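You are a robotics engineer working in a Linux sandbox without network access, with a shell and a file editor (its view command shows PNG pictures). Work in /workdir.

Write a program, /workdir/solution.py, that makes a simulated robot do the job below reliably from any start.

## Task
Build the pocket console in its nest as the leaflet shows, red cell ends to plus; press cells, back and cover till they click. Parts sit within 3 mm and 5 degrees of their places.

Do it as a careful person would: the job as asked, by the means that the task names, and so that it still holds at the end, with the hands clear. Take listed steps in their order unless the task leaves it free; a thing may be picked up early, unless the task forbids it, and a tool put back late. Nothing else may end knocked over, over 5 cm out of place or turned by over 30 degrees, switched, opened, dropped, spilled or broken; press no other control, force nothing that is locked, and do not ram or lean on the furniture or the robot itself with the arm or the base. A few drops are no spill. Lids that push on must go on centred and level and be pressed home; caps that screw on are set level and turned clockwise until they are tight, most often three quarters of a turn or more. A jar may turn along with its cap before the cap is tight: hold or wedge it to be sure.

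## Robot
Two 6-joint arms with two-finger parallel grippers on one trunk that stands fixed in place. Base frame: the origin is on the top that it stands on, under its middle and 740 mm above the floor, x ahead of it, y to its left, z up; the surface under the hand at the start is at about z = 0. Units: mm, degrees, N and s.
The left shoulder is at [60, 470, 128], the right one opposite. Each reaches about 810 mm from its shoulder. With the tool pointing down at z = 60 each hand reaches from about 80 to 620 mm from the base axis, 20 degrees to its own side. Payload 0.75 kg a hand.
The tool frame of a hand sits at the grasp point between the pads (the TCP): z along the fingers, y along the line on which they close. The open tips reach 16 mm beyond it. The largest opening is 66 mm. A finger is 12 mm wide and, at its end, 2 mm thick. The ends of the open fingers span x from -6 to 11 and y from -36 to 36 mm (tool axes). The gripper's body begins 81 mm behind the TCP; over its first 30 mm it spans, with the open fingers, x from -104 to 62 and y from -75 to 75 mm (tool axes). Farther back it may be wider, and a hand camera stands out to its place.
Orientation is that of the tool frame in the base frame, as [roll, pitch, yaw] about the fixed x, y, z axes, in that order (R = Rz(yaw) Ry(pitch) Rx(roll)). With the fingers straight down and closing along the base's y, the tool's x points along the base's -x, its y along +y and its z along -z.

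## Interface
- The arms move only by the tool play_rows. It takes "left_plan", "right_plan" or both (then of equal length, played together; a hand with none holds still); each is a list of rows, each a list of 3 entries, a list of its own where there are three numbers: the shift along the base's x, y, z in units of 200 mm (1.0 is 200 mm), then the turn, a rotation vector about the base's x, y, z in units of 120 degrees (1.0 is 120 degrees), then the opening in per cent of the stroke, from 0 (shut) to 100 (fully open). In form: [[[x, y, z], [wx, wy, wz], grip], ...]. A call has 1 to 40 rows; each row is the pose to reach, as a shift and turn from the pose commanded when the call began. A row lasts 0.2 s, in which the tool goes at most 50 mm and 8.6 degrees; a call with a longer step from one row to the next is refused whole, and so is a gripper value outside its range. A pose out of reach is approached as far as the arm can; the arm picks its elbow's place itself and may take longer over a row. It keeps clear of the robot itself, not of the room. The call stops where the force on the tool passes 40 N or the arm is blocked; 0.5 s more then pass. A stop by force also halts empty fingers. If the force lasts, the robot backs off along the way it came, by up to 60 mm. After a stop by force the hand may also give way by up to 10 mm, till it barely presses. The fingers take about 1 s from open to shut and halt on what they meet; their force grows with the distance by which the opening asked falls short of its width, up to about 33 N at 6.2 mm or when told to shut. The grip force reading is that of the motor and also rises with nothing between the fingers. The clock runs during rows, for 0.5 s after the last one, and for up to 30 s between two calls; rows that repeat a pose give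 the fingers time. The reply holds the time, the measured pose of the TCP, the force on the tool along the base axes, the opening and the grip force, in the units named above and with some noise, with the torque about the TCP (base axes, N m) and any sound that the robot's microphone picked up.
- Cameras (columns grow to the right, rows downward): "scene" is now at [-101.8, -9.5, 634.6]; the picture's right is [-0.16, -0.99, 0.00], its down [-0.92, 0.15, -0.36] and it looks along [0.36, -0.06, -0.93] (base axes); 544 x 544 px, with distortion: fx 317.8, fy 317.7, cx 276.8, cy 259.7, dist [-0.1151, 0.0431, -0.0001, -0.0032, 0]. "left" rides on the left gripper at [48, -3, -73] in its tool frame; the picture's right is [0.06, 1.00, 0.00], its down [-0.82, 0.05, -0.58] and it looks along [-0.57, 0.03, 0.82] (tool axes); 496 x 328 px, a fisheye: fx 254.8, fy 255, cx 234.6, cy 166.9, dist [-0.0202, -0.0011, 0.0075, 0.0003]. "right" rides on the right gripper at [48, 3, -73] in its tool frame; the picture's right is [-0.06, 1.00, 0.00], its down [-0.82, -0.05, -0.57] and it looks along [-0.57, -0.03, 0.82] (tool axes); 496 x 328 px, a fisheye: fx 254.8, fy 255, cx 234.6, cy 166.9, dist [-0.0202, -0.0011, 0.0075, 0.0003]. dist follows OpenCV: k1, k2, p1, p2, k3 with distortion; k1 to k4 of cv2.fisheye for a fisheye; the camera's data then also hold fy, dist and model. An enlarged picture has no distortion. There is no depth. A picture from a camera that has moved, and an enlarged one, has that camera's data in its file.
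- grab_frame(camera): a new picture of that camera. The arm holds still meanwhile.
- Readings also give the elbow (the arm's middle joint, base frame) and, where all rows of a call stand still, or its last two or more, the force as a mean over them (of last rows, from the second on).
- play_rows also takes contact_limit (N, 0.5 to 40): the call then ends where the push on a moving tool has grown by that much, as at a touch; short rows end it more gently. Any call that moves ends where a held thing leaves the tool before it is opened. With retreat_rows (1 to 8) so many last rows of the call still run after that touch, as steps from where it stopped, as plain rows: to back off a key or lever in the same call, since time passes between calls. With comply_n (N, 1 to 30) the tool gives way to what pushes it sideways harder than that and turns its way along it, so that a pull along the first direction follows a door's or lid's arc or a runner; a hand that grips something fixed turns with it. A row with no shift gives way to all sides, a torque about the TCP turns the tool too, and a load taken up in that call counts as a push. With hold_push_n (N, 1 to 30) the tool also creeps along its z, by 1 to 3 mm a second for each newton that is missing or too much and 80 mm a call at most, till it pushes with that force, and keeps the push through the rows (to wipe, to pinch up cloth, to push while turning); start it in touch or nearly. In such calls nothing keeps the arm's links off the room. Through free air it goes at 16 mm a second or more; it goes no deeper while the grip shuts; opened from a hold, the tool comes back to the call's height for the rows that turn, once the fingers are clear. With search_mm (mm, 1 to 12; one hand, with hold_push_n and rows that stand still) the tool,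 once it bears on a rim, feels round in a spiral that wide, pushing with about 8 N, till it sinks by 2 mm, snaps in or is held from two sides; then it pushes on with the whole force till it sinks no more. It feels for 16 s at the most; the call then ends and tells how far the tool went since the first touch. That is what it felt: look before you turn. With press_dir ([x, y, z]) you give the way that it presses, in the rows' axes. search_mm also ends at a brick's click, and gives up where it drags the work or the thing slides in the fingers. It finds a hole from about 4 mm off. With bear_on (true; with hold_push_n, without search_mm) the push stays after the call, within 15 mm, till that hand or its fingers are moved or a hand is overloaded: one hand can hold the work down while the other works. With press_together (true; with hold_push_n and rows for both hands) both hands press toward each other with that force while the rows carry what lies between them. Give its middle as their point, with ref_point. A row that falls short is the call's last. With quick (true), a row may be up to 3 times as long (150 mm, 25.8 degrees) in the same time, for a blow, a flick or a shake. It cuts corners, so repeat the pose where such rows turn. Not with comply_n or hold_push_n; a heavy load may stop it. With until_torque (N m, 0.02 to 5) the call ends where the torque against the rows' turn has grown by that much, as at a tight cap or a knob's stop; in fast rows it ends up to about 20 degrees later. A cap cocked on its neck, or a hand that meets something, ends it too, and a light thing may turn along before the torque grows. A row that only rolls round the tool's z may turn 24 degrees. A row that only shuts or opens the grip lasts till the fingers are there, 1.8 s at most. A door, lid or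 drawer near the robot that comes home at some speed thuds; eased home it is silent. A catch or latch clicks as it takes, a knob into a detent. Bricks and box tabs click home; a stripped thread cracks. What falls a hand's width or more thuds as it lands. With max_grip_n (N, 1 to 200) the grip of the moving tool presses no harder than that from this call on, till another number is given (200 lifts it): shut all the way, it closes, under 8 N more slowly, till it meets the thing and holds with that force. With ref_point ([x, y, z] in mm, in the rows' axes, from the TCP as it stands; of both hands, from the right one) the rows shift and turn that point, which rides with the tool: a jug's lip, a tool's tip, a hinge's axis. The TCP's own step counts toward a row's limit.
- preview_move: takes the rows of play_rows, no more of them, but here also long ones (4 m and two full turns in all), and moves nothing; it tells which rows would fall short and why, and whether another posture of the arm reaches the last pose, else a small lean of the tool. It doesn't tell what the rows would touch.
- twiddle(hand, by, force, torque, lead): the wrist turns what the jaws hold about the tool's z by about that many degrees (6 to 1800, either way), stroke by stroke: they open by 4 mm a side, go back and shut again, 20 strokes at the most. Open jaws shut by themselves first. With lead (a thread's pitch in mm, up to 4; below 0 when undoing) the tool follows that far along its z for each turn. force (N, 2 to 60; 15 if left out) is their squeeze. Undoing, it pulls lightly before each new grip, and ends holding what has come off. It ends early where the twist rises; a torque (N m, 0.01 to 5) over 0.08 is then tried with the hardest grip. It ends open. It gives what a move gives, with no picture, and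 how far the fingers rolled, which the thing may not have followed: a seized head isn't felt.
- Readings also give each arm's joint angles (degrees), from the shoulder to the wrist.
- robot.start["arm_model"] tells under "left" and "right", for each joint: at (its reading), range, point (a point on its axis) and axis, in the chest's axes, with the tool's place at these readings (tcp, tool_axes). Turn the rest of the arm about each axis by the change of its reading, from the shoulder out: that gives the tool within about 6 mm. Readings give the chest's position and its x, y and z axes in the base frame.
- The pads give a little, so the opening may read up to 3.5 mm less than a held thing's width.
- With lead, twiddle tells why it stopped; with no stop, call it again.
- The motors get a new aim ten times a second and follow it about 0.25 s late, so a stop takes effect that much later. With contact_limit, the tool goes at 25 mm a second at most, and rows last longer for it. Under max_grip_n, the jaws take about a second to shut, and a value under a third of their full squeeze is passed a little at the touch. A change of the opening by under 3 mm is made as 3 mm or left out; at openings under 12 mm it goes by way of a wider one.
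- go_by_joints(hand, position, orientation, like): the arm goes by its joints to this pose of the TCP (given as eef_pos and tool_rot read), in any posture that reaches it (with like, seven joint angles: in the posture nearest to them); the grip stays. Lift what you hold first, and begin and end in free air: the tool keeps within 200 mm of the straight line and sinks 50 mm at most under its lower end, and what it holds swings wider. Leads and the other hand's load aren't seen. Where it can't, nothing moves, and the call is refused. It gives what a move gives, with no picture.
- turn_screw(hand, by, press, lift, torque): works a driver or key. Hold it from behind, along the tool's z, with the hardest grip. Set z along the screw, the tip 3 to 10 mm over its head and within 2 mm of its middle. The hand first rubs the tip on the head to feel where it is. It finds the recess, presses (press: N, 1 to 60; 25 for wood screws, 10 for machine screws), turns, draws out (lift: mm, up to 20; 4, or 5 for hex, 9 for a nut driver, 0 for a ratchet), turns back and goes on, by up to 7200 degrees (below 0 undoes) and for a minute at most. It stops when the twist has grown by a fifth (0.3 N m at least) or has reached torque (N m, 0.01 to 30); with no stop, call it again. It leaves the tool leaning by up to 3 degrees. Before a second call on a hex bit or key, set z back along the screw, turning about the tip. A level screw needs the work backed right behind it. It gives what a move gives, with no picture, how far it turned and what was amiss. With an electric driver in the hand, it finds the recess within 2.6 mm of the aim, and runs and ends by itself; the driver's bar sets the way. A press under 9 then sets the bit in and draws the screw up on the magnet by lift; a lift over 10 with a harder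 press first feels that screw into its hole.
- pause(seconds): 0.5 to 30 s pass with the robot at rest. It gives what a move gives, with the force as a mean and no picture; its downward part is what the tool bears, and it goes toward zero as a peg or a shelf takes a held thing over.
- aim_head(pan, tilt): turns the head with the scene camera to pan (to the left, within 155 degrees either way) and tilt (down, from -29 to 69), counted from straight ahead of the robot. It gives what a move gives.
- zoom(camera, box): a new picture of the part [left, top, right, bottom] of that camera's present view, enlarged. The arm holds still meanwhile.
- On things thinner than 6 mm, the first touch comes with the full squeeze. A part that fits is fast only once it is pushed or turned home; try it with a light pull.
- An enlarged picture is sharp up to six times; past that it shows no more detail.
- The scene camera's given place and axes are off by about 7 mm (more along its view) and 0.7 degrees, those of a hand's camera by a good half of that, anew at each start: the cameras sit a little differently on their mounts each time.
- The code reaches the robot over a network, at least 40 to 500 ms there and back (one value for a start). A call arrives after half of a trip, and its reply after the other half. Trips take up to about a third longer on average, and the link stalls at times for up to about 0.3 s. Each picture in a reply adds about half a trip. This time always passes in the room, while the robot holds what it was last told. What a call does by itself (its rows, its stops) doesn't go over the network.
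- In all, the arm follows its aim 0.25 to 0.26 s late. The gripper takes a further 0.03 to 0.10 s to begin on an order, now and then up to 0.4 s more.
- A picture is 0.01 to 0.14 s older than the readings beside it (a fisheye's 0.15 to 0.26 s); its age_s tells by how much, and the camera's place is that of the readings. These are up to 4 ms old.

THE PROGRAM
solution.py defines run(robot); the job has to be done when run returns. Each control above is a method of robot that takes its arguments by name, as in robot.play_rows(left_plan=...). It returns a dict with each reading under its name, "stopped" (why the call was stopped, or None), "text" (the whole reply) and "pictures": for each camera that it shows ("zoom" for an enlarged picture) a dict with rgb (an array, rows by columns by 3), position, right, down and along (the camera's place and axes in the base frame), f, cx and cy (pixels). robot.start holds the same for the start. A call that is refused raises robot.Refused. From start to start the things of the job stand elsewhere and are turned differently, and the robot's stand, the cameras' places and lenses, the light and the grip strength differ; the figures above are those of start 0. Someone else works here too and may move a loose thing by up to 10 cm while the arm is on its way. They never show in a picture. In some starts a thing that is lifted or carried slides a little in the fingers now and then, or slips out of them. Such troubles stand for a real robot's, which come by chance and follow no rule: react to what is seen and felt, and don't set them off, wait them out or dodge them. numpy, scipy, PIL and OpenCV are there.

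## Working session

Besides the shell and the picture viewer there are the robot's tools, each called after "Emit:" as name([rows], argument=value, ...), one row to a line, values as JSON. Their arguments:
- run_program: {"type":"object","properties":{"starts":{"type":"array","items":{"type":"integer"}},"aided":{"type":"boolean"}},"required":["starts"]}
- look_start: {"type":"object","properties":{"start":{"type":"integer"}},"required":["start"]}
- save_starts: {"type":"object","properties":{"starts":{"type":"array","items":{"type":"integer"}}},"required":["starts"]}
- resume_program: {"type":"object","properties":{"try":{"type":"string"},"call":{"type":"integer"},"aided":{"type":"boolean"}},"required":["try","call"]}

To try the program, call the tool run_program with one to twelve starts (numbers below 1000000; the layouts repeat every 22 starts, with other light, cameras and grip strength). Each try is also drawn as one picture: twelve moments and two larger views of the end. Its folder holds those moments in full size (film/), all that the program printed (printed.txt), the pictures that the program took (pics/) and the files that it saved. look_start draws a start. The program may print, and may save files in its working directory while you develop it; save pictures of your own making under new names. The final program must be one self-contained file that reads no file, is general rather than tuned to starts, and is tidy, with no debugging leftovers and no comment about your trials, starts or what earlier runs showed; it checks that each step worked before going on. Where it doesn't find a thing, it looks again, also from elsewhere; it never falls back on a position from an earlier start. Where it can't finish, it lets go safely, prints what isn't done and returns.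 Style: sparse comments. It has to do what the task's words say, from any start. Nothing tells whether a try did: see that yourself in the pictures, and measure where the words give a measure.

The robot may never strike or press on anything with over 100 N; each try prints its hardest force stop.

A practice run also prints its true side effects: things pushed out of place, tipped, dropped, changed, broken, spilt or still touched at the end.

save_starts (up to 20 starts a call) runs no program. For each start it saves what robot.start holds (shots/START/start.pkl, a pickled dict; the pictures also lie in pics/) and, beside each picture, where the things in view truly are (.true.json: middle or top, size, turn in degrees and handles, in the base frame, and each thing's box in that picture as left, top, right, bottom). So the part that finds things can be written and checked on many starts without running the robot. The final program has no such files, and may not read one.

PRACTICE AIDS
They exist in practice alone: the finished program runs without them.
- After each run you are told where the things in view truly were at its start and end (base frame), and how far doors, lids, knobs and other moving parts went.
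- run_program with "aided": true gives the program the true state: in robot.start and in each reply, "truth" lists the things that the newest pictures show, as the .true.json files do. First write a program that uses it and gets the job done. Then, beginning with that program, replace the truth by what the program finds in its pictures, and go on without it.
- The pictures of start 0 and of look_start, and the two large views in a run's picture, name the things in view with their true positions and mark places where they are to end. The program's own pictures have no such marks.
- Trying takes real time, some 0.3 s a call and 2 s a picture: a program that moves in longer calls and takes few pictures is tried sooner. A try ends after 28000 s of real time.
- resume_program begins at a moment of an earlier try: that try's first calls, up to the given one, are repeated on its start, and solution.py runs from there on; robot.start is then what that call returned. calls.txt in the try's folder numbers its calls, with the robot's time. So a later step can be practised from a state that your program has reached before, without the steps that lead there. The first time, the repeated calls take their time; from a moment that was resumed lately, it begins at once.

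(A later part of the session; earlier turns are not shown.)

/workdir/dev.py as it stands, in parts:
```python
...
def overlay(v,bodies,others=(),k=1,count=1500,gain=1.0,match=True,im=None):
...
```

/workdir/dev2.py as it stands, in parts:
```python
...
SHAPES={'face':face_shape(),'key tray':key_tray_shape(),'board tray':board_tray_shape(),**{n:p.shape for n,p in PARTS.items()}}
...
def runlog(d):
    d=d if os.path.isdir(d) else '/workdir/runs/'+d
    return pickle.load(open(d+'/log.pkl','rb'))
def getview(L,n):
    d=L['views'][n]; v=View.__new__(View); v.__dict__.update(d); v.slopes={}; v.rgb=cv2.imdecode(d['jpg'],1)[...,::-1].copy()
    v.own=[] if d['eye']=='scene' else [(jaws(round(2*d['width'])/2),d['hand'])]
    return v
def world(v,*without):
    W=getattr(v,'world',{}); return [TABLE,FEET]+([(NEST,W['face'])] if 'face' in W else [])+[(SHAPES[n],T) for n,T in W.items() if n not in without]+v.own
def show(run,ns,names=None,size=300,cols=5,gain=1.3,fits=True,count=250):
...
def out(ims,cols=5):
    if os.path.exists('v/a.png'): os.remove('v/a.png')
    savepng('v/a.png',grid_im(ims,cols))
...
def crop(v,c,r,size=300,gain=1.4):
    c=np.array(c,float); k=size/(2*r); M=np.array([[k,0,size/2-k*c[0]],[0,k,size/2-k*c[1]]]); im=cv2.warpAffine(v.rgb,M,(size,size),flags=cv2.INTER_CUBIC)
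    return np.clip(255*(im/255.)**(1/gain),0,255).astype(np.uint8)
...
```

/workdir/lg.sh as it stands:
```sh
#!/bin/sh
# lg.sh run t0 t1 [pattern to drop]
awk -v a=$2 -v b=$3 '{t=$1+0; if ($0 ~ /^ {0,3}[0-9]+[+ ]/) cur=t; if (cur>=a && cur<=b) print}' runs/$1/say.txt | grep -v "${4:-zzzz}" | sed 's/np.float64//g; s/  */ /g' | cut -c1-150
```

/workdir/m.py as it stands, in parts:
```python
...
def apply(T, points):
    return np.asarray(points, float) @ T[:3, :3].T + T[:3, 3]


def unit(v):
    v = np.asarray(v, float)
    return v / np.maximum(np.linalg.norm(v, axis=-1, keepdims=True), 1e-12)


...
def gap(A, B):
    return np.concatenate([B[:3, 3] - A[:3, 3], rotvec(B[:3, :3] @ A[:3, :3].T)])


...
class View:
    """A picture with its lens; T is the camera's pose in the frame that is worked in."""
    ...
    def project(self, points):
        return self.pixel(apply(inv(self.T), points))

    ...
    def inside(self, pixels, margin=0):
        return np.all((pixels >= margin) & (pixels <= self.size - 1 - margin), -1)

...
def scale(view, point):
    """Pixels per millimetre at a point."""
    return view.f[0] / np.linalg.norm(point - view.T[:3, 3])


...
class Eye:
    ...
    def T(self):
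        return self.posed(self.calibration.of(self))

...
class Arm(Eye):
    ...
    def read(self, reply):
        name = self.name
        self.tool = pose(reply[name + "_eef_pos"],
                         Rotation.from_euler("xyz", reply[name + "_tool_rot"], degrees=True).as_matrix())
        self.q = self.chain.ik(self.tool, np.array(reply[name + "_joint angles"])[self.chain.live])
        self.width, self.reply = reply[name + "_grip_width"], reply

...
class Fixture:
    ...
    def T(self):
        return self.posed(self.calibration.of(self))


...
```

Emit:
run_program(starts=[5,7,13,0,15,4,9,16,17,12,8,3])

```text
start 5: the program ran to its end; ended at 452 s after 402 calls; force stops 0; side effects: none; picture: runs/020_start5/film.png
truly, at the start (base frame, mm): screen module middle [188.0, -221.0, 14.0], turned -90.0 degrees; small speaker middle [170.0, -167.0, 9.0], turned -175.0 degrees; cross keycap middle [191.0, -281.0, 16.0], turned -90.0 degrees; round orange keycap middle [223.0, -163.0, 6.0], turned 91.0 degrees; round teal keycap middle [70.0, -345.0, 10.0], turned -14.0 degrees; shoulder keycap middle [86.0, -233.0, 15.0], turned -90.0 degrees; shoulder keycap middle [86.0, -297.0, 15.0], turned -90.0 degrees; round contact pad middle [191.0, -327.0, 13.0], turned -90.0 degrees; oval contact pad middle [135.0, -325.0, 13.0], turned -90.0 degrees; console main board middle [157.0, 199.0, 20.0], turned -90.0 degrees; small cell middle [99.0, 152.0, 14.0], turned -90.0 degrees; small cell middle [67.0, 152.0, 14.0], turned -90.0 degrees; console back middle [231.0, 199.0, 12.0], turned -90.0 degrees; battery cover middle [83.0, 244.0, 15.0], turned -90.0 degrees; pocket console leaflet middle [430.0, -27.0, 133.0], turned -87.0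 degrees; console face middle [170.0, -30.0, 29.0], turned -90.0 degrees
truly, at the end (base frame, mm): screen module middle [188.0, -221.0, 14.0], turned -90.0 degrees; small speaker middle [170.0, -167.0, 9.0], turned -175.0 degrees; cross keycap middle [191.0, -281.0, 16.0], turned -90.0 degrees; round orange keycap middle [223.0, -163.0, 6.0], turned 91.0 degrees; round teal keycap middle [70.0, -345.0, 10.0], turned -14.0 degrees; shoulder keycap middle [86.0, -233.0, 15.0], turned -90.0 degrees; shoulder keycap middle [86.0, -297.0, 15.0], turned -90.0 degrees; round contact pad middle [191.0, -327.0, 13.0], turned -90.0 degrees; oval contact pad middle [135.0, -325.0, 13.0], turned -90.0 degrees; console main board middle [170.0, -30.0, 38.0], turned -90.0 degrees; small cell middle [183.0, -30.0, 41.0], turned -90.0 degrees; small cell middle [156.0, -30.0, 41.0], turned -90.0 degrees; console back middle [231.0, 199.0, 12.0], turned -89.0 degrees; battery cover middle [83.0, 244.0, 15.0], turned -90.0 degrees; key tray middle [137.0, -267.0, 15.0], turned -90.0 degrees; board tray middle [155.0, 198.0, 15.0], turned -90.0 degrees
gave up back the face is not made out

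start 7: the program ran to its end; ended at 550 s after 457 calls; force stops 0; side effects: none; picture: runs/020_start7/film.png
truly, at the start (base frame, mm): screen module middle [192.0, -219.0, 14.0], turned -90.0 degrees; small speaker middle [111.0, -178.0, 12.0], turned 36.0 degrees; cross keycap middle [57.0, -213.0, 14.0], turned 53.0 degrees; round orange keycap middle [239.0, -187.0, 6.0], turned -69.0 degrees; round teal keycap middle [65.0, -290.0, 10.0], turned -79.0 degrees; shoulder keycap middle [90.0, -231.0, 15.0], turned -90.0 degrees; shoulder keycap middle [90.0, -295.0, 15.0], turned -90.0 degrees; round contact pad middle [194.0, -325.0, 13.0], turned -90.0 degrees; oval contact pad middle [138.0, -323.0, 13.0], turned -90.0 degrees; console main board middle [151.0, 212.0, 20.0], turned -107.0 degrees; small cell middle [82.0, 185.0, 14.0], turned -107.0 degrees; small cell middle [52.0, 195.0, 14.0], turned -107.0 degrees; console back middle [227.0, 172.0, 12.0], turned 78.0 degrees; battery cover middle [94.0, 278.0, 15.0], turned -107.0 degrees; pocket console leaflet middle [426.0, -77.0, 133.0], turned -92.0 degrees; console face middle [170.0, -30.0, 29.0], turned -90.0 degrees
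truly, at the end (base frame, mm): screen module middle [192.0, -219.0, 14.0], turned -90.0 degrees; small speaker middle [111.0, -178.0, 12.0], turned 36.0 degrees; cross keycap middle [57.0, -213.0, 14.0], turned 53.0 degrees; round orange keycap middle [239.0, -187.0, 6.0], turned -69.0 degrees; round teal keycap middle [65.0, -290.0, 10.0], turned -79.0 degrees; shoulder keycap middle [90.0, -231.0, 15.0], turned -90.0 degrees; shoulder keycap middle [90.0, -295.0, 15.0], turned -90.0 degrees; round contact pad middle [194.0, -325.0, 13.0], turned -90.0 degrees; oval contact pad middle [138.0, -323.0, 13.0], turned -90.0 degrees; console main board middle [169.0, -30.0, 38.0], turned -90.0 degrees; small cell middle [182.0, -30.0, 42.0], turned -90.0 degrees; small cell middle [156.0, -30.0, 41.0], turned -90.0 degrees; console back middle [223.0, 191.0, 12.0], turned -107.0 degrees; battery cover middle [94.0, 278.0, 15.0], turned -107.0 degrees; key tray middle [140.0, -265.0, 15.0], turned -90.0 degrees; board tray middle [149.0, 213.0, 15.0], turned -107.0 degrees
gave up back the face is not made out

start 13: the program ran to its end; ended at 724 s after 555 calls; force stops 3, the hardest at 43 N; side effects: none; picture: runs/020_start13/film.png
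truly, at the start (base frame, mm): screen module middle [178.0, -218.0, 14.0], turned -87.0 degrees; small speaker middle [52.0, -194.0, 8.0], turned 113.0 degrees; cross keycap middle [111.0, -179.0, 14.0], turned 145.0 degrees; round orange keycap middle [126.0, -248.0, 16.0], turned -87.0 degrees; round teal keycap middle [181.0, -297.0, 10.0], turned 2.0 degrees; shoulder keycap middle [76.0, -235.0, 15.0], turned -87.0 degrees; shoulder keycap middle [80.0, -299.0, 15.0], turned -87.0 degrees; round contact pad middle [186.0, -323.0, 13.0], turned -87.0 degrees; oval contact pad middle [130.0, -324.0, 13.0], turned -87.0 degrees; console main board middle [150.0, 211.0, 20.0], turned -111.0 degrees; small cell middle [80.0, 189.0, 14.0], turned -111.0 degrees; small cell middle [50.0, 200.0, 14.0], turned -111.0 degrees; console back middle [219.0, 184.0, 12.0], turned -111.0 degrees; battery cover middle [98.0, 280.0, 15.0], turned -111.0 degrees; yellow cloth middle [289.0, 487.0, 16.0], its own corners [[265.0, 555.0, 1.0], [214.0, 472.0, 1.0], [344.0, 367.0, 1.0], [384.0, 545.0, 1.0]], 34% lying open; orange t-shirt middle [299.0, -530.0, 30.0], its own corners (two of the hem, then the upper outer ends) [[221.0, -509.0, 2.0], [288.0, -559.0, 5.0], [286.0, -615.0, 1.0], [243.0, -441.0, 1.0]], the middle of its top edge [396.0, -555.0, 9.0], 18% lying open
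truly, at the end (base frame, mm): screen module middle [178.0, -218.0, 14.0], turned -87.0 degrees; small speaker middle [52.0, -194.0, 8.0], turned 113.0 degrees; cross keycap middle [111.0, -179.0, 14.0], turned 145.0 degrees; round orange keycap middle [126.0, -248.0, 16.0], turned -87.0 degrees; round teal keycap middle [181.0, -297.0, 10.0], turned 2.0 degrees; shoulder keycap middle [76.0, -235.0, 15.0], turned -87.0 degrees; shoulder keycap middle [80.0, -299.0, 15.0], turned -87.0 degrees; round contact pad middle [186.0, -323.0, 13.0], turned -87.0 degrees; oval contact pad middle [130.0, -324.0, 13.0], turned -87.0 degrees; console main board middle [170.0, -30.0, 38.0], turned -90.0 degrees; small cell middle [183.0, -30.0, 40.0], turned -90.0 degrees; small cell middle [157.0, -30.0, 40.0], turned -89.0 degrees; console back middle [220.0, 182.0, 12.0], turned 69.0 degrees; battery cover middle [98.0, 280.0, 15.0], turned -111.0 degrees; key tray middle [128.0, -266.0, 15.0], turned -87.0 degrees; board tray middle [149.0, 211.0, 15.0], turned -111.0 degrees
gave up far cell the left arm was stopped: stopped in row 3 (left hand): the force on the tool passed its limit at 43 N (the readings are from after the stop); the commanded pose is now the measured one
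gave up back the face is not made out

start 0: the program ran to its end; ended at 763 s after 521 calls; force stops 0; side effects: none; picture: runs/020_start0/film.png
truly, at the start (base frame, mm): screen module middle [192.0, -219.0, 14.0], turned -90.0 degrees; small speaker middle [95.0, -337.0, 8.0], turned 138.0 degrees; cross keycap middle [139.0, -371.0, 8.0], turned -45.0 degrees; round orange keycap middle [59.0, -238.0, 10.0], turned 62.0 degrees; round teal keycap middle [86.0, -182.0, 10.0], turned -112.0 degrees; shoulder keycap middle [90.0, -231.0, 15.0], turned -90.0 degrees; shoulder keycap middle [90.0, -295.0, 15.0], turned -90.0 degrees; round contact pad middle [194.0, -325.0, 13.0], turned -90.0 degrees; oval contact pad middle [138.0, -323.0, 13.0], turned -90.0 degrees; console main board middle [145.0, 195.0, 20.0], turned -94.0 degrees; small cell middle [84.0, 153.0, 14.0], turned -94.0 degrees; small cell middle [52.0, 155.0, 14.0], turned -94.0 degrees; console back middle [219.0, 190.0, 12.0], turned -94.0 degrees; battery cover middle [75.0, 246.0, 15.0], turned -94.0 degrees; pocket console leaflet middle [428.0, 59.0, 133.0], turned -94.0 degrees; console face middle [170.0, -30.0, 29.0], turned -90.0 degrees
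truly, at the end (base frame, mm): screen module middle [192.0, -219.0, 14.0], turned -90.0 degrees; small speaker middle [154.0, 16.0, 26.0], turned 33.0 degrees; cross keycap middle [139.0, -371.0, 8.0], turned -45.0 degrees; round orange keycap middle [171.0, 26.0, 23.0], turned 60.0 degrees; round teal keycap middle [179.0, 12.0, 23.0], turned -59.0 degrees; shoulder keycap middle [90.0, -231.0, 15.0], turned -90.0 degrees; shoulder keycap middle [90.0, -295.0, 15.0], turned -90.0 degrees; round contact pad middle [194.0, -325.0, 13.0], turned -90.0 degrees; oval contact pad middle [138.0, -323.0, 13.0], turned -90.0 degrees; console main board middle [145.0, 195.0, 20.0], turned -94.0 degrees; small cell middle [84.0, 153.0, 14.0], turned -94.0 degrees; small cell middle [52.0, 155.0, 14.0], turned -94.0 degrees; console back middle [219.0, 190.0, 12.0], turned -94.0 degrees; battery cover middle [75.0, 246.0, 15.0], turned -94.0 degrees; key tray middle [140.0, -265.0, 15.0], turned -90.0 degrees; board tray middle [143.0, 195.0, 15.0], turned -94.0 degrees
gave up cross key the fingers did not get round the cross key

start 15: the program ran to its end; ended at 644 s after 475 calls; force stops 0; side effects: none; picture: runs/020_start15/film.png
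truly, at the start (base frame, mm): screen module middle [192.0, -219.0, 14.0], turned -90.0 degrees; small speaker middle [31.0, -193.0, 4.0], turned 9.0 degrees; cross keycap middle [194.0, -279.0, 16.0], turned -90.0 degrees; round orange keycap middle [161.0, -278.0, 10.0], turned 27.0 degrees; round teal keycap middle [133.0, -179.0, 10.0], turned -44.0 degrees; shoulder keycap middle [90.0, -231.0, 15.0], turned -90.0 degrees; shoulder keycap middle [90.0, -295.0, 15.0], turned -90.0 degrees; round contact pad middle [194.0, -325.0, 13.0], turned -90.0 degrees; oval contact pad middle [138.0, -323.0, 13.0], turned -90.0 degrees; console main board middle [131.0, 191.0, 20.0], turned -85.0 degrees; small cell middle [77.0, 140.0, 14.0], turned -85.0 degrees; small cell middle [45.0, 138.0, 14.0], turned -85.0 degrees; console back middle [205.0, 197.0, 12.0], turned -85.0 degrees; battery cover middle [53.0, 231.0, 15.0], turned -85.0 degrees; pocket console leaflet middle [419.0, -69.0, 133.0], turned -79.0 degrees; console face middle [170.0, -30.0, 29.0], turned -90.0 degrees
truly, at the end (base frame, mm): screen module middle [192.0, -219.0, 14.0], turned -90.0 degrees; small speaker middle [117.0, -208.0, 8.0], turned -133.0 degrees; cross keycap middle [166.0, -80.0, 23.0], turned -91.0 degrees; round orange keycap middle [171.0, 26.0, 23.0], turned 56.0 degrees; round teal keycap middle [179.0, 11.0, 23.0], turned 114.0 degrees; shoulder keycap middle [90.0, -231.0, 15.0], turned -90.0 degrees; shoulder keycap middle [90.0, -295.0, 15.0], turned -90.0 degrees; round contact pad middle [194.0, -325.0, 13.0], turned -90.0 degrees; oval contact pad middle [138.0, -323.0, 13.0], turned -90.0 degrees; console main board middle [131.0, 191.0, 20.0], turned -85.0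 degrees; small cell middle [77.0, 140.0, 14.0], turned -85.0 degrees; small cell middle [45.0, 138.0, 14.0], turned -85.0 degrees; console back middle [205.0, 197.0, 12.0], turned -85.0 degrees; battery cover middle [53.0, 231.0, 15.0], turned -85.0 degrees; key tray middle [140.0, -265.0, 15.0], turned -90.0 degrees; yellow cloth middle [290.0, 486.0, 16.0], its own corners [[265.0, 555.0, 1.0], [214.0, 472.0, 1.0], [344.0, 367.0, 1.0], [384.0, 545.0, 1.0]], 34% lying open
gave up speaker the speaker does not stay in its seat

start 4: the program ran to its end; ended at 722 s after 477 calls; force stops 0; side effects: none; picture: runs/020_start4/film.png
truly, at the start (base frame, mm): screen module middle [192.0, -219.0, 14.0], turned -90.0 degrees; small speaker middle [58.0, -172.0, 14.0], turned 23.0 degrees; cross keycap middle [98.0, -162.0, 10.0], turned -178.0 degrees; round orange keycap middle [239.0, -180.0, 6.0], turned 92.0 degrees; round teal keycap middle [195.0, -297.0, 10.0], turned 91.0 degrees; shoulder keycap middle [90.0, -231.0, 15.0], turned -90.0 degrees; shoulder keycap middle [90.0, -295.0, 15.0], turned -90.0 degrees; round contact pad middle [194.0, -325.0, 13.0], turned -90.0 degrees; oval contact pad middle [138.0, -323.0, 13.0], turned -90.0 degrees; console main board middle [140.0, 185.0, 20.0], turned -93.0 degrees; small cell middle [80.0, 143.0, 14.0], turned -93.0 degrees; small cell middle [48.0, 145.0, 14.0], turned -93.0 degrees; console back middle [214.0, 181.0, 12.0], turned -93.0 degrees; battery cover middle [69.0, 236.0, 15.0], turned -93.0 degrees; pocket console leaflet middle [430.0, 20.0, 133.0], turned -87.0 degrees; console face middle [170.0, -30.0, 29.0], turned -90.0 degrees
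truly, at the end (base frame, mm): screen module middle [189.0, -217.0, 14.0], turned -90.0 degrees; small speaker middle [154.0, 17.0, 26.0], turned 18.0 degrees; cross keycap middle [167.0, -79.0, 23.0], turned -90.0 degrees; round orange keycap middle [170.0, 28.0, 23.0], turned -15.0 degrees; round teal keycap middle [179.0, 12.0, 23.0], turned 129.0 degrees; shoulder keycap middle [86.0, -229.0, 15.0], turned -89.0 degrees; shoulder keycap middle [87.0, -293.0, 15.0], turned -89.0 degrees; round contact pad middle [190.0, -324.0, 13.0], turned -89.0 degrees; oval contact pad middle [136.0, -320.0, 13.0], turned -89.0 degrees; console main board middle [140.0, 185.0, 20.0], turned -93.0 degrees; small cell middle [80.0, 143.0, 14.0], turned -93.0 degrees; small cell middle [48.0, 145.0, 14.0], turned -93.0 degrees; console back middle [214.0, 181.0, 12.0], turned -93.0 degrees; battery cover middle [69.0, 236.0, 15.0], turned -93.0 degrees; key tray middle [137.0, -262.0, 15.0], turned -89.0 degrees; yellow cloth middle [289.0, 487.0, 16.0], its own corners [[265.0, 555.0, 1.0], [214.0, 472.0, 1.0], [344.0, 367.0, 1.0], [384.0, 545.0, 1.0]], 34% lying open

start 9: the program ran to its end; ended at 1111 s after 811 calls; force stops 0; side effects: none; picture: runs/020_start9/film.png
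truly, at the start (base frame, mm): screen module middle [192.0, -219.0, 14.0], turned -90.0 degrees; small speaker middle [132.0, -366.0, 9.0], turned -117.0 degrees; cross keycap middle [194.0, -279.0, 16.0], turned -90.0 degrees; round orange keycap middle [52.0, -204.0, 16.0], turned 30.0 degrees; round teal keycap middle [123.0, -224.0, 10.0], turned 88.0 degrees; shoulder keycap middle [90.0, -231.0, 15.0], turned -90.0 degrees; shoulder keycap middle [90.0, -295.0, 15.0], turned -90.0 degrees; round contact pad middle [194.0, -325.0, 13.0], turned -90.0 degrees; oval contact pad middle [138.0, -323.0, 13.0], turned -90.0 degrees; console main board middle [132.0, 227.0, 20.0], turned -91.0 degrees; small cell middle [73.0, 182.0, 14.0], turned -91.0 degrees; small cell middle [41.0, 182.0, 14.0], turned -91.0 degrees; console back middle [206.0, 226.0, 12.0], turned -91.0 degrees; battery cover middle [58.0, 274.0, 15.0], turned -91.0 degrees; yellow cloth middle [290.0, 486.0, 16.0], its own corners [[265.0, 555.0, 1.0], [214.0, 472.0, 1.0], [344.0, 367.0, 1.0], [384.0, 545.0, 1.0]], 34% lying open; pocket console leaflet middle [430.0, -29.0, 133.0], turned -97.0 degrees
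truly, at the end (base frame, mm): screen module middle [192.0, -219.0, 14.0], turned -90.0 degrees; small speaker middle [132.0, -366.0, 9.0], turned -117.0 degrees; cross keycap middle [167.0, -81.0, 23.0], turned -91.0 degrees; round orange keycap middle [171.0, 26.0, 23.0], turned 16.0 degrees; round teal keycap middle [179.0, 11.0, 23.0], turned 179.0 degrees; shoulder keycap middle [90.0, -231.0, 15.0], turned -90.0 degrees; shoulder keycap middle [90.0, -295.0, 15.0], turned -90.0 degrees; round contact pad middle [194.0, -325.0, 13.0], turned -90.0 degrees; oval contact pad middle [138.0, -323.0, 13.0], turned -90.0 degrees; console main board middle [132.0, 227.0, 20.0], turned -91.0 degrees; small cell middle [73.0, 182.0, 14.0], turned -91.0 degrees; small cell middle [41.0, 182.0, 14.0], turned -91.0 degrees; console back middle [206.0, 226.0, 12.0], turned -91.0 degrees; battery cover middle [58.0, 274.0, 15.0], turned -91.0 degrees; key tray middle [140.0, -265.0, 15.0], turned -90.0 degrees; board tray middle [130.0, 227.0, 15.0], turned -91.0 degrees
gave up speaker the right arm cannot reach [159.  30. 275.]

start 16: the program ran to its end; ended at 1418 s after 985 calls; force stops 0; side effects: none; picture: runs/020_start16/film.png
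truly, at the start (base frame, mm): screen module middle [192.0, -219.0, 14.0], turned -90.0 degrees; small speaker middle [178.0, -164.0, 9.0], turned -179.0 degrees; cross keycap middle [194.0, -279.0, 16.0], turned -90.0 degrees; round orange keycap middle [154.0, -277.0, 10.0], turned 1.0 degrees; round teal keycap middle [69.0, -349.0, 10.0], turned -104.0 degrees; shoulder keycap middle [90.0, -231.0, 15.0], turned -90.0 degrees; shoulder keycap middle [90.0, -295.0, 15.0], turned -90.0 degrees; round contact pad middle [194.0, -325.0, 13.0], turned -90.0 degrees; oval contact pad middle [138.0, -323.0, 13.0], turned -90.0 degrees; console main board middle [137.0, 250.0, 20.0], turned -72.0 degrees; small cell middle [96.0, 188.0, 14.0], turned -72.0 degrees; small cell middle [66.0, 178.0, 14.0], turned -72.0 degrees; console back middle [207.0, 273.0, 12.0], turned -72.0 degrees; battery cover middle [52.0, 270.0, 15.0], turned -72.0 degrees; pocket console leaflet middle [423.0, -100.0, 133.0], turned -85.0 degrees; console face middle [170.0, -30.0, 29.0], turned -90.0 degrees
truly, at the end (base frame, mm): screen module middle [191.0, -218.0, 14.0], turned -91.0 degrees; small speaker middle [153.0, 16.0, 30.0], turned 156.0 degrees; cross keycap middle [107.0, -264.0, 10.0], turned 1.0 degrees; round orange keycap middle [169.0, 26.0, 25.0], turned 45.0 degrees; round teal keycap middle [177.0, 11.0, 28.0], turned 94.0 degrees; shoulder keycap middle [88.0, -228.0, 15.0], turned -91.0 degrees; shoulder keycap middle [87.0, -292.0, 15.0], turned -91.0 degrees; round contact pad middle [191.0, -324.0, 13.0], turned -91.0 degrees; oval contact pad middle [135.0, -321.0, 13.0], turned -91.0 degrees; console main board middle [137.0, 250.0, 20.0], turned -72.0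 degrees; small cell middle [96.0, 188.0, 14.0], turned -72.0 degrees; small cell middle [66.0, 178.0, 14.0], turned -72.0 degrees; console back middle [207.0, 273.0, 12.0], turned -72.0 degrees; battery cover middle [52.0, 270.0, 15.0], turned -72.0 degrees; key tray middle [138.0, -263.0, 15.0], turned -91.0 degrees; board tray middle [135.0, 249.0, 15.0], turned -72.0 degrees
gave up orange key the fingers did not get round the orange key
gave up cross key the face is not made out

start 17: the program ran to its end; ended at 664 s after 483 calls; force stops 0; side effects: none; picture: runs/020_start17/film.png
truly, at the start (base frame, mm): screen module middle [192.0, -219.0, 14.0], turned -90.0 degrees; small speaker middle [65.0, -349.0, 11.0], turned -17.0 degrees; cross keycap middle [69.0, -187.0, 10.0], turned 8.0 degrees; round orange keycap middle [188.0, -159.0, 6.0], turned -12.0 degrees; round teal keycap middle [112.0, -186.0, 10.0], turned -180.0 degrees; shoulder keycap middle [90.0, -231.0, 15.0], turned -90.0 degrees; shoulder keycap middle [90.0, -295.0, 15.0], turned -90.0 degrees; round contact pad middle [194.0, -325.0, 13.0], turned -90.0 degrees; oval contact pad middle [138.0, -323.0, 13.0], turned -90.0 degrees; console main board middle [134.0, 199.0, 20.0], turned -100.0 degrees; small cell middle [69.0, 163.0, 14.0], turned -100.0 degrees; small cell middle [38.0, 168.0, 14.0], turned -100.0 degrees; console back middle [207.0, 186.0, 12.0], turned -100.0 degrees; battery cover middle [69.0, 256.0, 15.0], turned -100.0 degrees; pocket console leaflet middle [429.0, -36.0, 133.0], turned -93.0 degrees; console face middle [170.0, -30.0, 29.0], turned -90.0 degrees
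truly, at the end (base frame, mm): screen module middle [192.0, -219.0, 14.0], turned -90.0 degrees; small speaker middle [154.0, 16.0, 26.0], turned -125.0 degrees; cross keycap middle [167.0, -80.0, 23.0], turned -180.0 degrees; round orange keycap middle [171.0, 26.0, 23.0], turned -39.0 degrees; round teal keycap middle [179.0, 11.0, 23.0], turned -70.0 degrees; shoulder keycap middle [90.0, -231.0, 15.0], turned -90.0 degrees; shoulder keycap middle [90.0, -295.0, 15.0], turned -90.0 degrees; round contact pad middle [194.0, -325.0, 13.0], turned -90.0 degrees; oval contact pad middle [138.0, -323.0, 13.0], turned -90.0 degrees; console main board middle [134.0, 199.0, 20.0], turned -100.0 degrees; small cell middle [69.0, 163.0, 14.0], turned -100.0 degrees; small cell middle [38.0, 168.0, 14.0], turned -100.0 degrees; console back middle [207.0, 186.0, 12.0], turned -100.0 degrees; battery cover middle [69.0, 256.0, 15.0], turned -100.0 degrees; key tray middle [140.0, -265.0, 15.0], turned -90.0 degrees; board tray middle [132.0, 199.0, 15.0], turned -100.0 degrees

start 12: the program ran to its end; ended at 584 s after 397 calls; force stops 0; side effects: none; picture: runs/020_start12/film.png
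truly, at the start (base frame, mm): screen module middle [192.0, -219.0, 14.0], turned -90.0 degrees; small speaker middle [62.0, -339.0, 11.0], turned -168.0 degrees; cross keycap middle [128.0, -251.0, 14.0], turned -112.0 degrees; round orange keycap middle [206.0, -181.0, 10.0], turned -90.0 degrees; round teal keycap middle [69.0, -164.0, 6.0], turned -104.0 degrees; shoulder keycap middle [90.0, -231.0, 15.0], turned -90.0 degrees; shoulder keycap middle [90.0, -295.0, 15.0], turned -90.0 degrees; round contact pad middle [194.0, -325.0, 13.0], turned -90.0 degrees; oval contact pad middle [138.0, -323.0, 13.0], turned -90.0 degrees; console main board middle [160.0, 216.0, 20.0], turned -101.0 degrees; small cell middle [95.0, 181.0, 14.0], turned -101.0 degrees; small cell middle [63.0, 187.0, 14.0], turned -101.0 degrees; console back middle [233.0, 202.0, 12.0], turned -101.0 degrees; battery cover middle [96.0, 274.0, 15.0], turned -101.0 degrees; pocket console leaflet middle [415.0, -142.0, 133.0], turned -77.0 degrees; console face middle [170.0, -30.0, 29.0], turned -90.0 degrees
truly, at the end (base frame, mm): screen module middle [192.0, -219.0, 14.0], turned -89.0 degrees; small speaker middle [154.0, 17.0, 26.0], turned 114.0 degrees; cross keycap middle [167.0, -80.0, 23.0], turned 180.0 degrees; round orange keycap middle [172.0, 27.0, 23.0], turned 77.0 degrees; round teal keycap middle [179.0, 11.0, 23.0], turned 62.0 degrees; shoulder keycap middle [90.0, -232.0, 15.0], turned -90.0 degrees; shoulder keycap middle [90.0, -296.0, 15.0], turned -90.0 degrees; round contact pad middle [194.0, -325.0, 13.0], turned -90.0 degrees; oval contact pad middle [138.0, -324.0, 13.0], turned -90.0 degrees; console main board middle [160.0, 216.0, 20.0],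 turned -101.0 degrees; small cell middle [95.0, 181.0, 14.0], turned -101.0 degrees; small cell middle [63.0, 187.0, 14.0], turned -101.0 degrees; console back middle [233.0, 202.0, 12.0], turned -101.0 degrees; battery cover middle [96.0, 274.0, 15.0], turned -101.0 degrees; key tray middle [140.0, -266.0, 15.0], turned -90.0 degrees; board tray middle [158.0, 216.0, 15.0], turned -101.0 degrees

start 8: the program ran to its end; ended at 1107 s after 757 calls; force stops 0; side effects: none; picture: runs/020_start8/film.png
truly, at the start (base frame, mm): screen module middle [190.0, -220.0, 14.0], turned -91.0 degrees; small speaker middle [125.0, -177.0, 12.0], turned -76.0 degrees; cross keycap middle [121.0, -273.0, 10.0], turned -162.0 degrees; round orange keycap middle [87.0, -180.0, 10.0], turned 112.0 degrees; round teal keycap middle [61.0, -305.0, 10.0], turned -154.0 degrees; shoulder keycap middle [88.0, -230.0, 15.0], turned -91.0 degrees; shoulder keycap middle [87.0, -294.0, 15.0], turned -91.0 degrees; round contact pad middle [191.0, -326.0, 13.0], turned -91.0 degrees; oval contact pad middle [135.0, -323.0, 13.0], turned -91.0 degrees; console main board middle [137.0, 198.0, 20.0], turned -85.0 degrees; small cell middle [83.0, 147.0, 14.0], turned -85.0 degrees; small cell middle [51.0, 143.0, 14.0], turned -85.0 degrees; console back middle [210.0, 205.0, 12.0], turned -85.0 degrees; battery cover middle [59.0, 237.0, 15.0], turned -85.0 degrees; pocket console leaflet middle [417.0, -77.0, 133.0], turned -81.0 degrees; console face middle [170.0, -30.0, 29.0], turned -90.0 degrees
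truly, at the end (base frame, mm): screen module middle [170.0, -30.0, 26.0], turned -91.0 degrees; small speaker middle [155.0, 17.0, 26.0], turned -155.0 degrees; cross keycap middle [166.0, -79.0, 23.0], turned -91.0 degrees; round orange keycap middle [172.0, 28.0, 23.0], turned 140.0 degrees; round teal keycap middle [180.0, 13.0, 23.0], turned 86.0 degrees; shoulder keycap middle [198.0, 22.0, 27.0], turned -90.0 degrees; shoulder keycap middle [197.0, -82.0, 27.0], turned -90.0 degrees; round contact pad middle [166.0, -79.0, 29.0], turned -92.0 degrees; oval contact pad middle [175.0, 20.0, 29.0], turned 117.0 degrees; console main board middle [137.0, 198.0, 20.0], turned -85.0 degrees; small cell middle [83.0, 147.0, 14.0], turned -85.0 degrees; small cell middle [51.0, 143.0, 14.0], turned -85.0 degrees; console back middle [210.0, 205.0, 12.0], turned -85.0 degrees; battery cover middle [59.0, 237.0, 15.0], turned -85.0 degrees; key tray middle [138.0, -264.0, 15.0], turned -91.0 degrees; board tray middle [135.0, 198.0, 15.0], turned -85.0 degrees

start 3: the program ran to its end; ended at 1562 s after 1136 calls; force stops 0; side effects: none; picture: runs/020_start3/film.png
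truly, at the start (base frame, mm): screen module middle [195.0, -216.0, 14.0], turned -89.0 degrees; small speaker middle [110.0, -347.0, 8.0], turned 47.0 degrees; cross keycap middle [199.0, -276.0, 16.0], turned -89.0 degrees; round orange keycap middle [84.0, -186.0, 10.0], turned 4.0 degrees; round teal keycap middle [190.0, -160.0, 6.0], turned -10.0 degrees; shoulder keycap middle [93.0, -231.0, 15.0], turned -89.0 degrees; shoulder keycap middle [95.0, -295.0, 15.0], turned -89.0 degrees; round contact pad middle [200.0, -322.0, 13.0], turned -89.0 degrees; oval contact pad middle [144.0, -322.0, 13.0], turned -89.0 degrees; console main board middle [158.0, 196.0, 20.0], turned -83.0 degrees; small cell middle [107.0, 143.0, 14.0], turned -83.0 degrees; small cell middle [75.0, 139.0, 14.0], turned -83.0 degrees; console back middle [232.0, 206.0, 12.0], turned -83.0 degrees; battery cover middle [79.0, 232.0, 15.0], turned -83.0 degrees; yellow cloth middle [290.0, 486.0, 16.0], its own corners [[265.0, 555.0, 1.0], [214.0, 472.0, 1.0], [344.0, 367.0, 1.0], [384.0, 545.0, 1.0]], 34% lying open; key tray middle [144.0, -263.0, 15.0], turned -89.0 degrees
truly, at the end (base frame, mm): screen module middle [169.0, -31.0, 26.0], turned -90.0 degrees; small speaker middle [153.0, 16.0, 26.0], turned -28.0 degrees; cross keycap middle [166.0, -80.0, 23.0], turned -90.0 degrees; round orange keycap middle [171.0, 26.0, 23.0], turned 45.0 degrees; round teal keycap middle [179.0, 11.0, 23.0], turned 150.0 degrees; shoulder keycap middle [197.0, 21.0, 27.0], turned -90.0 degrees; shoulder keycap middle [197.0, -82.0, 27.0], turned -91.0 degrees; round contact pad middle [165.0, -80.0, 29.0], turned -92.0 degrees; oval contact pad middle [164.0, -114.0, 24.0], turned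 -67.0 degrees; console main board middle [158.0, 196.0, 20.0], turned -83.0 degrees; small cell middle [107.0, 143.0, 14.0], turned -83.0 degrees; small cell middle [75.0, 139.0, 14.0], turned -83.0 degrees; console back middle [232.0, 206.0, 12.0], turned -83.0 degrees; battery cover middle [79.0, 232.0, 15.0], turned -83.0 degrees; key tray middle [144.0, -264.0, 15.0], turned -89.0 degrees; board tray middle [156.0, 196.0, 15.0], turned -83.0 degrees
gave up oval pad there is no way to take hold of the oval pad
```

```bash
cd /workdir && cp src/*.py snap/c6/ && ./lg.sh 020_start5 100 330 "obs\|creep\|align\|WALL" | cut -c1-120 | head -70
```

```text
 106+4 #27 guide <106.9 151.6 12.4 l179> [4] -> -0.24 [0.02 0.12 0.24] [ 0.2 0.2 -0. ]
 in hand #28 True [0.83, 0.79] [ 0.04 0.03 0.13 0. -0.54 -0.23] at [ 0.2 0.03 -2.11] hold z -2.24 w 9.4
 111+3 #28 guide <106.9 151.4 17.1 l179> [3] -> -0.66 [ 0.01 1.29 -0.66] [-0.9 -0.2 0.1]
 in hand #32 True [0.92, 0.86] [-0.07 -0.06 0.07 0. -0.35 0.09] at [ 0.43 -0.04 -2.41] hold z -2.24 w 9.4
 in hand #35 True [0.82, 0.79] [-0.04 0.14 0.04 0.01 -0.27 0.35] at [ 0.38 0.1 -2.36] hold z -2.24 w 9.4
 EXTRA {'heard': 'snap'} None
 TEXT heard: snap
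 126+11 #35 guide <188.6 -30.8 38.2 l180> [11] -> 0.18 [-0.41 0.45 -0.18] [1. 0.1 0.4]
 136+7 #35 let_go left board [6] -> None
 116+27 #35 seat left <13.0 0.0 7.3 l0> [23] -> None
 148 #39 SITS far cell 0.89 [ 0.42 -0.26 0.89 -0.86 0. 0.08] [0.94, 0.81]
 148+0 #39 choose_grasp left near cell [0] -> (grip10/0 <0.0 0.0 -2.0 l180> 18)
 158+5 #41 guide <74.8 151.3 12.5 l179> [5] -> 0.12 [-0.15 0.12 -0.12] [ 0.4 -0.1 -0.2]
 in hand #42 True [0.82, 0.81] [-0.27 0.04 0.12 0. -0.97 -0.54] at [-0.21 0.04 -1.76] hold z -1.88 w 9.4
 165+4 #42 guide <74.9 151.2 17.6 l179> [4] -> 0.08 [ 0.02 -0.11 0.08] [-1.2 -0.1 0.1]
 148+22 #42 pick left near cell [17] -> None
 in hand #43 True [0.95, 0.93] [ 0.28 -0.02 -0.34 0.01 1.58 0.02] at [ 0.07 0.01 -2.1 ] hold z -1.88 w 9.4
 in hand #46 True [0.85, 0.73, 0.73] [-0.07 0.01 0.04 0.01 -0.28 0.29] at [ 0.01 0.02 -2.06] hold z -1.88 w 9.4
 in hand #49 True [0.88, 0.79] [ 0. 0.08 0.03 -0. -0.04 0. ] at [ 0.01 0.1 -2.03] hold z -1.88 w 9.4
 EXTRA {'heard': 'snap'} None
 TEXT heard: snap
 185+13 #49 guide <162.2 -30.4 38.5 l180> [13] -> -0.90 [-0.31 0.05 0.9 ] [ 0.4 -0.1 -0.3]
 198+7 #49 let_go left board [6] -> None
 170+34 #49 seat left <-13.0 0.0 7.3 l0> [28] -> None
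 210 #53 SITS near cell 0.12 [ 0.35 -0.07 -0.34 -0.12 -0. 0.39] [0.93, 0.93]
 148+62 #53 attempt near cell [47] -> True
 148+62 #53 fit_in near cell [47] -> None
 210+0 #53 choose_grasp left back [0] -> (grip57.8/10 <0.0 0.0 8.0 l180> 66)
 220+4 #55 guide <238.3 197.1 12.5 l180> [4] -> 0.05 [-0.33 -0.05 -0.05] [0.4 0.3 0.3]
 in hand #56 True [0.94, 0.95] [ 0.56 -0.2 -0.12 -0.02 -0.1 -0.01] at [-0.23 -0.2 -0.49] hold z -0.37 w 57.3
 225+3 #56 guide <237.9 197.9 17.4 l180> [3] -> 0.06 [0.31 0.36 0.06] [-0.8 -0.6 0. ]
 210+20 #56 pick left back [16] -> None
 in hand #57 True [0.98, 0.97] [ 0.04 0.07 -0. 0.06 0.14 -0.03] at [-0.18 -0.14 -0.49] hold z -0.37 w 57.3
 230+4 #58 seat left <0.0 0.0 31.8 l0> [1] -> !! the face is not made out
 210+24 #58 attempt back [17] -> !! the face is not made out
 236+0 #58 resting left back [0] -> <238.6 197.7 4.5 l0>
 241+5 #59 guide <238.7 197.9 12.3 l180> [5] -> 0.01 [ 0.54 -1.39 -0.01] [-0. -0.1 -0. ]
 246+6 #59 let_go left board tray [5] -> None
 236+16 #59 set_down left [12] -> None
 234+19 #59 recover [14] -> None
 253+4 #62 look_round [1] -> None
 257+12 #68 study back [238.08 199.11 12.76] [3] -> True
 257+12 #68 locate back [3] -> None
 268+0 #68 choose_grasp left back [0] -> (grip57.8/10 <0.0 0.0 8.0 l180> 66)
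 283+5 #70 guide <238.0 199.0 12.4 l180> [5] -> -0.61 [-0.01 0.29 0.61] [0. 0.3 0. ]
 in hand #71 True [0.93, 0.93] [-0.6 -0.21 -0.13 -0.1 -0.28 0.1 ] at [ 0.04 -0.21 -0.92] hold z -0.8 w 57.3
 289+3 #71 guide <237.6 198.3 16.9 l180> [3] -> -0.64 [-0.31 0.96 -0.64] [-0.8 -0.6 0. ]
 268+25 #71 pick left back [15] -> None
 in hand #72 True [0.97, 0.97] [ 0.06 0.07 -0. 0.17 0.12 -0.04] at [ 0.1 -0.14 -0.93] hold z -0.8 w 57.3
 293+4 #73 seat left <0.0 0.0 31.8 l0> [1] -> !! the face is not made out
 257+41 #73 attempt back [19] -> !! the face is not made out
 300+0 #73 resting left back [0] -> <238.8 197.1 4.5 l0>
 305+5 #74 guide <239.0 197.0 11.8 l180> [5] -> -0.24 [ 0.27 -0.83 0.24] [-0.1 0.1 -0.2]
 310+6 #74 let_go left board tray [5] -> None
 300+16 #74 set_down left [12] -> None
 297+18 #74 recover [14] -> None
 316+4 #77 look_round [1] -> None
 320+12 #83 study back [238.51 197.86 12.53] [3] -> True
 320+12 #83 locate back [3] -> None
 320+43 #88 attempt back [21] -> !! the face is not made out
 210+220#103fit_in back [125] -> !! the face is not made out
GAVE UP back the face is not made out
```

```bash
cd /workdir && grep -h "push\|SITS\|TEXT\|!!" runs/020_start13/say.txt | sed 's/  */ /g' | awk '/push/{printf "%s:%s(%s) ", $2, $(NF-5), $(NF-1); next} {print}' | cut -c1-260 | head -40;  grep -h "push\|SITS\|TEXT\|!!" runs/020_start7/say.txt | sed 's/  */ /g' | awk '/push/{printf "%s:%s(%s) ", $2, $(NF-5), $(NF-1); next} {print}' | cut -c1-220 | head -12
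```

```text
 124 #25 SITS board 0.94 [ 0.74 -0.01 0.94 0.06 -0.12 -0.02] [0.9, 0.91]
 190 #39 SITS far cell 2.06 [-0.65 -1.12 2.06 -5. -0.03 -0.34] [0.71, 0.77]
4:47.9(8.9]) 4:47.72(12.4])  TEXT heard: snap
4:f(25.1]) -12:f(5.6])  226 #43 SITS far cell 1.75 [-1.33 -0.29 1.75 -0.95 -0. -0.54] [0.7, 0.76]
 234 #47 SITS far cell 1.71 [-1.12 -0.19 1.71 -0.73 -0. -0.5 ] [0.8, 0.78]
4:f(14.4]) 4:47.04(17.6]) 4:f(29.2])  234+22 #47 press left far cell [16] -> !! the left arm was stopped: stopped in row 3 (left hand): the force on the tool passed its limit at 40 N (the readings are from after the stop); the commanded pose is now the measure
 226+29 #47 attempt far cell [18] -> !! the left arm was stopped: stopped in row 3 (left hand): the force on the tool passed its limit at 40 N (the readings are from after the stop); the commanded pose is now the measured one
 272 #54 SITS far cell 1.81 [-1.21 -0.05 1.81 -0.91 -0. -0.64] [0.8, 0.82]
4:47.26(8.1]) 4:[(]) 4:f(29.9]) 4:47.09(23.2]) 4:47.0(35.9])  272+24 #54 press left far cell [18] -> !! the left arm was stopped: stopped in row 3 (left hand): the force on the tool passed its limit at 40 N (the readings are from after the stop); the commanded
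 263+33 #54 attempt far cell [20] -> !! the left arm was stopped: stopped in row 3 (left hand): the force on the tool passed its limit at 40 N (the readings are from after the stop); the commanded pose is now the measured one
 313 #61 SITS far cell 2.32 [-1.43 0.04 2.32 -0.09 0. -0.33] [0.75, 0.78]
4:f(11.6]) 4:f(]) 4:f(28.8]) 4:46.93(29.1]) 4:46.85(31.2])  313+28 #61 press left far cell [21] -> !! the left arm was stopped: stopped in row 3 (left hand): the force on the tool passed its limit at 43 N (the readings are from after the stop); the commanded p
 305+36 #61 attempt far cell [23] -> !! the left arm was stopped: stopped in row 3 (left hand): the force on the tool passed its limit at 43 N (the readings are from after the stop); the commanded pose is now the measured one
 124+217#61 fit_in far cell [133] -> !! the left arm was stopped: stopped in row 3 (left hand): the force on the tool passed its limit at 43 N (the readings are from after the stop); the commanded pose is now the measured one
 414 #75 SITS near cell 0.34 [ 0.7 -0.35 0.34 -0.67 -0.01 0.48] [0.89, 0.92]
 TEXT heard: snap
0:f(8.1])  444 #79 SITS near cell 0.2 [-0.24 0.65 -0.27 -0.07 -0.01 0.68] [0.86, 0.84]
 473+4 #84 seat left <0.0 0.0 31.8 l0> [1] -> !! the face is not made out
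 444+33 #84 attempt back [17] -> !! the face is not made out
 539+10 #100 seat left <0.0 0.0 31.8 l0> [2] -> !! the face is not made out
 502+48 #100 attempt back [19] -> !! the face is not made out
 617+10 #116 seat left <0.0 0.0 31.8 l0> [2] -> !! the face is not made out
 579+49 #116 attempt back [20] -> !! the face is not made out
 690+7 #131 seat left <0.0 0.0 31.8 l0> [1] -> !! the face is not made out
 653+44 #131 attempt back [18] -> !! the face is not made out
 444+253#131fit_in back [121] -> !! the face is not made out
 68+4 #17 seat left <0.0 0.0 32.8 l0> [1] -> !! the left arm was stopped: stopped in row 10 (left hand): the held thing left the tool; the commanded pose is now the measured one
 0+71 #17 attempt board [24] -> !! the left arm was stopped: stopped in row 10 (left hand): the held thing left the tool; the commanded pose is now the measured one
 78+13 #22 study board [112.05 16.37 5.46] [3] -> !! the left arm cannot reach [164. 16. 336.]
 243 #57 SITS board 1.15 [-0.07 0.64 1.15 -0.19 -0. 0.38] [0.85, 0.86]
 TEXT heard: snap
 299 #71 SITS far cell 0.36 [ 0.27 -0.67 0.2 -1.27 -0.02 -0.05] [0.9, 0.89]
 TEXT heard: snap
 358 #85 SITS near cell 0.73 [ 0.69 -1.06 0.32 -2.51 -0.01 0.49] [0.83, 0.73]
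 358+4 #87 pick left back [1] -> !! the back is not where it was
 358+4 #87 attempt back [1] -> !! the back is not where it was
 455+6 #112 seat left <0.0 0.0 31.8 l0> [1] -> !! the face is not made out
 420+41 #112 attempt back [19] -> !! the face is not made out
```

```bash
cd /workdir && grep -h "push" runs/020_start13/say.txt | sed 's/  */ /g' | cut -c1-110 | head -14; cat > t.py <<'E'
exec(open('dev2.py').read())
ims=show('020_start5',[58],size=460,gain=1.2)+show('020_start13',[84,99,100],size=460,gain=1.2)+show('020_start13',[41,43],size=304,gain=1.3)
ims=[cv2.copyMakeBorder(i,0,0,0,460-i.shape[1],0) for i in ims]
out(ims,3)
E
OMP_NUM_THREADS=1 python t.py
```

```text
 push 4 [ 0.01 0.02 -0.1 0.09 -0. 0.1 ] z 47.9 f [0.6 2.9 8.9] 0
 push 4 [ 0.05 0.14 -0.18 0.2 -0.1 0. ] z 47.72 f [-3.2 9.2 12.4] 0
 push 4 [ 0.18 -0.39 -1. 0.01 0. -0.1 ] z 46.71 f [ 3.5 -8. 25.1] 1
 push -12 [-0.22 0. 0.19 -0. 0.1 0.1 ] z 46.9 f [ 3. -10.4 5.6] 1
 push 4 [ 0.01 0.23 -0.1 0.1 -0. 0. ] z 47.24 f [ 2.4 -5.3 14.4] 0
 push 4 [ 0.1 0.3 -0.2 0. 0. -0. ] z 47.04 f [-1.1 4.8 17.6] 0
 push 4 [ 0.1 0.09 0. -0.01 -0. 0.1 ] z 47.04 f [ 2. -7.5 29.2] 0
 push 4 [ 0. 0.1 0. 0. 0. -0. ] z 47.26 f [-1.1 5.8 8.1] 0
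 push 4 [ 0.05 -0.13 -0.07 -0.01 -0.2 -0. ] z 47.19 f [ 2.1 -5.2 19. ] 0
 push 4 [-0. -0.01 -0.1 -0.01 -0. 0.1 ] z 47.09 f [ 3.9 -12.6 29.9] 0
 push 4 [ 0. 0.2 0. 0. 0. -0. ] z 47.09 f [-3.2 15.2 23.2] 0
 push 4 [ 0.13 -0.01 -0.09 -0. -0.1 -0. ] z 47.0 f [-1.3 4.4 35.9] 0
 push 4 [ 0.03 0.09 0.01 -0. -0.1 -0. ] z 47.22 f [ 0.9 -2.4 11.6] 0
 push 4 [ 0.01 0.12 -0.1 0.1 -0. 0. ] z 47.13 f [-1. 3.7 15. ] 0
```

View /workdir/v/a.png

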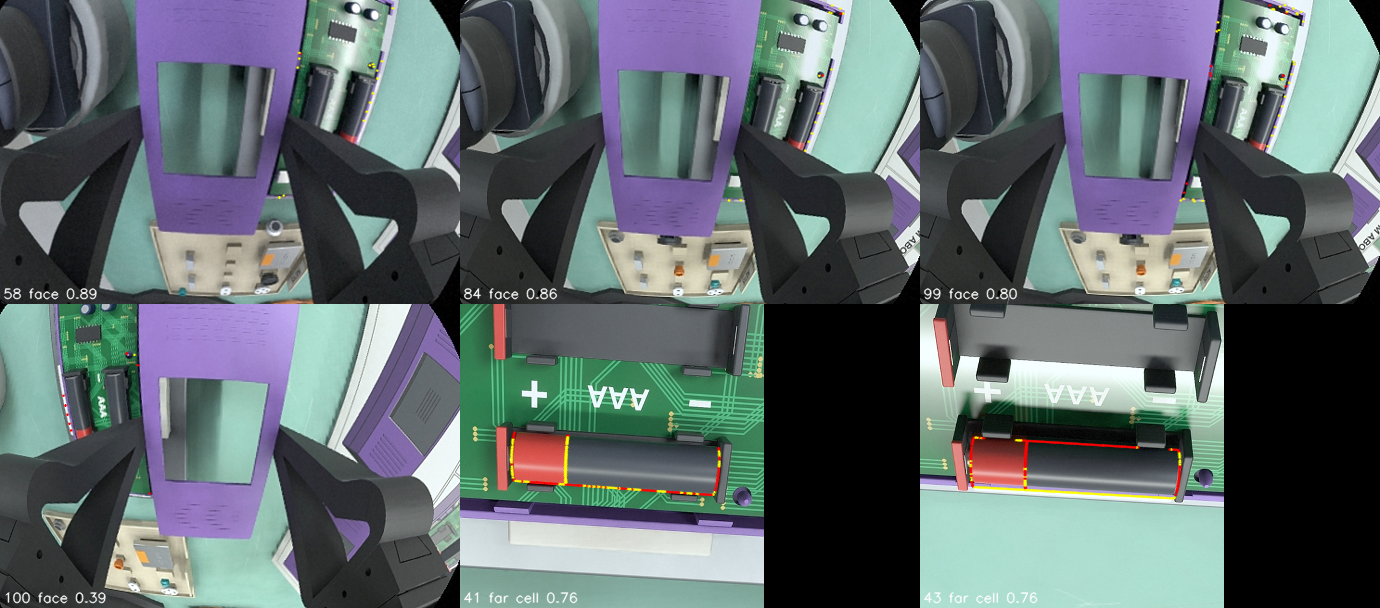

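```bash
cd /workdir && cat > t.py <<'E'
exec(open('dev2.py').read())
L=runlog('020_start13'); ims=[]
for n,c in ((100,(110,75)),(99,(365,110))):
    v=getview(L,n); F=[l for l in L['log'] if l['kind']=='fit' and n in l['views']]; print(n,[(f['name'],round(f['score'],2),round(f['count']),gap(f['T0'],f['T']).round(1)) for f in F])
    im=overlay(v,[(SHAPES['face'],F[0]['T'])],world(v,'face'),k=2.4,count=400,gain=1.2); x,y=int(c[0]*2.4),int(c[1]*2.4); ims.append(im[:480,max(0,x-170):max(0,x-170)+340])
L=runlog('020_start8')
best=[]
for n,d in L['views'].items():
    if d['eye']!='right' or 'world' not in d or d['f'][0]<900: continue
    v=View.__new__(View); v.__dict__.update(d)
    for p in ((26,24,33),(26,-24,33),(-26,24,33),(-26,-24,33),(16,69,33),(-16,69,33),(16,-69,33),(-16,-69,33)):
        P=apply(d['world']['face'],p); s=unit(P-v.T[:3,3])
        if v.inside(v.project(P),50): best.append((-scale(v,P)*(1-s[2]**2)**.5,n,P))
for _,n,P in sorted(best,key=lambda b:b[0])[:6:2]:
    v=getview(L,n); ims.append(cv2.copyMakeBorder(crop(v,v.project(P),7*scale(v,P),340,1.3),0,140,0,0,0))
out(ims,5)
E
OMP_NUM_THREADS=1 python t.py
```

```text
100 [('face', np.float64(0.39), 3, array([ 0.6,  1.2, -0.2, -0. ,  0. ,  0. ]))]
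99 [('face', np.float64(0.8), 47, array([-1.2,  0.4,  0.8,  0.1, -0.2,  0.1]))]
```

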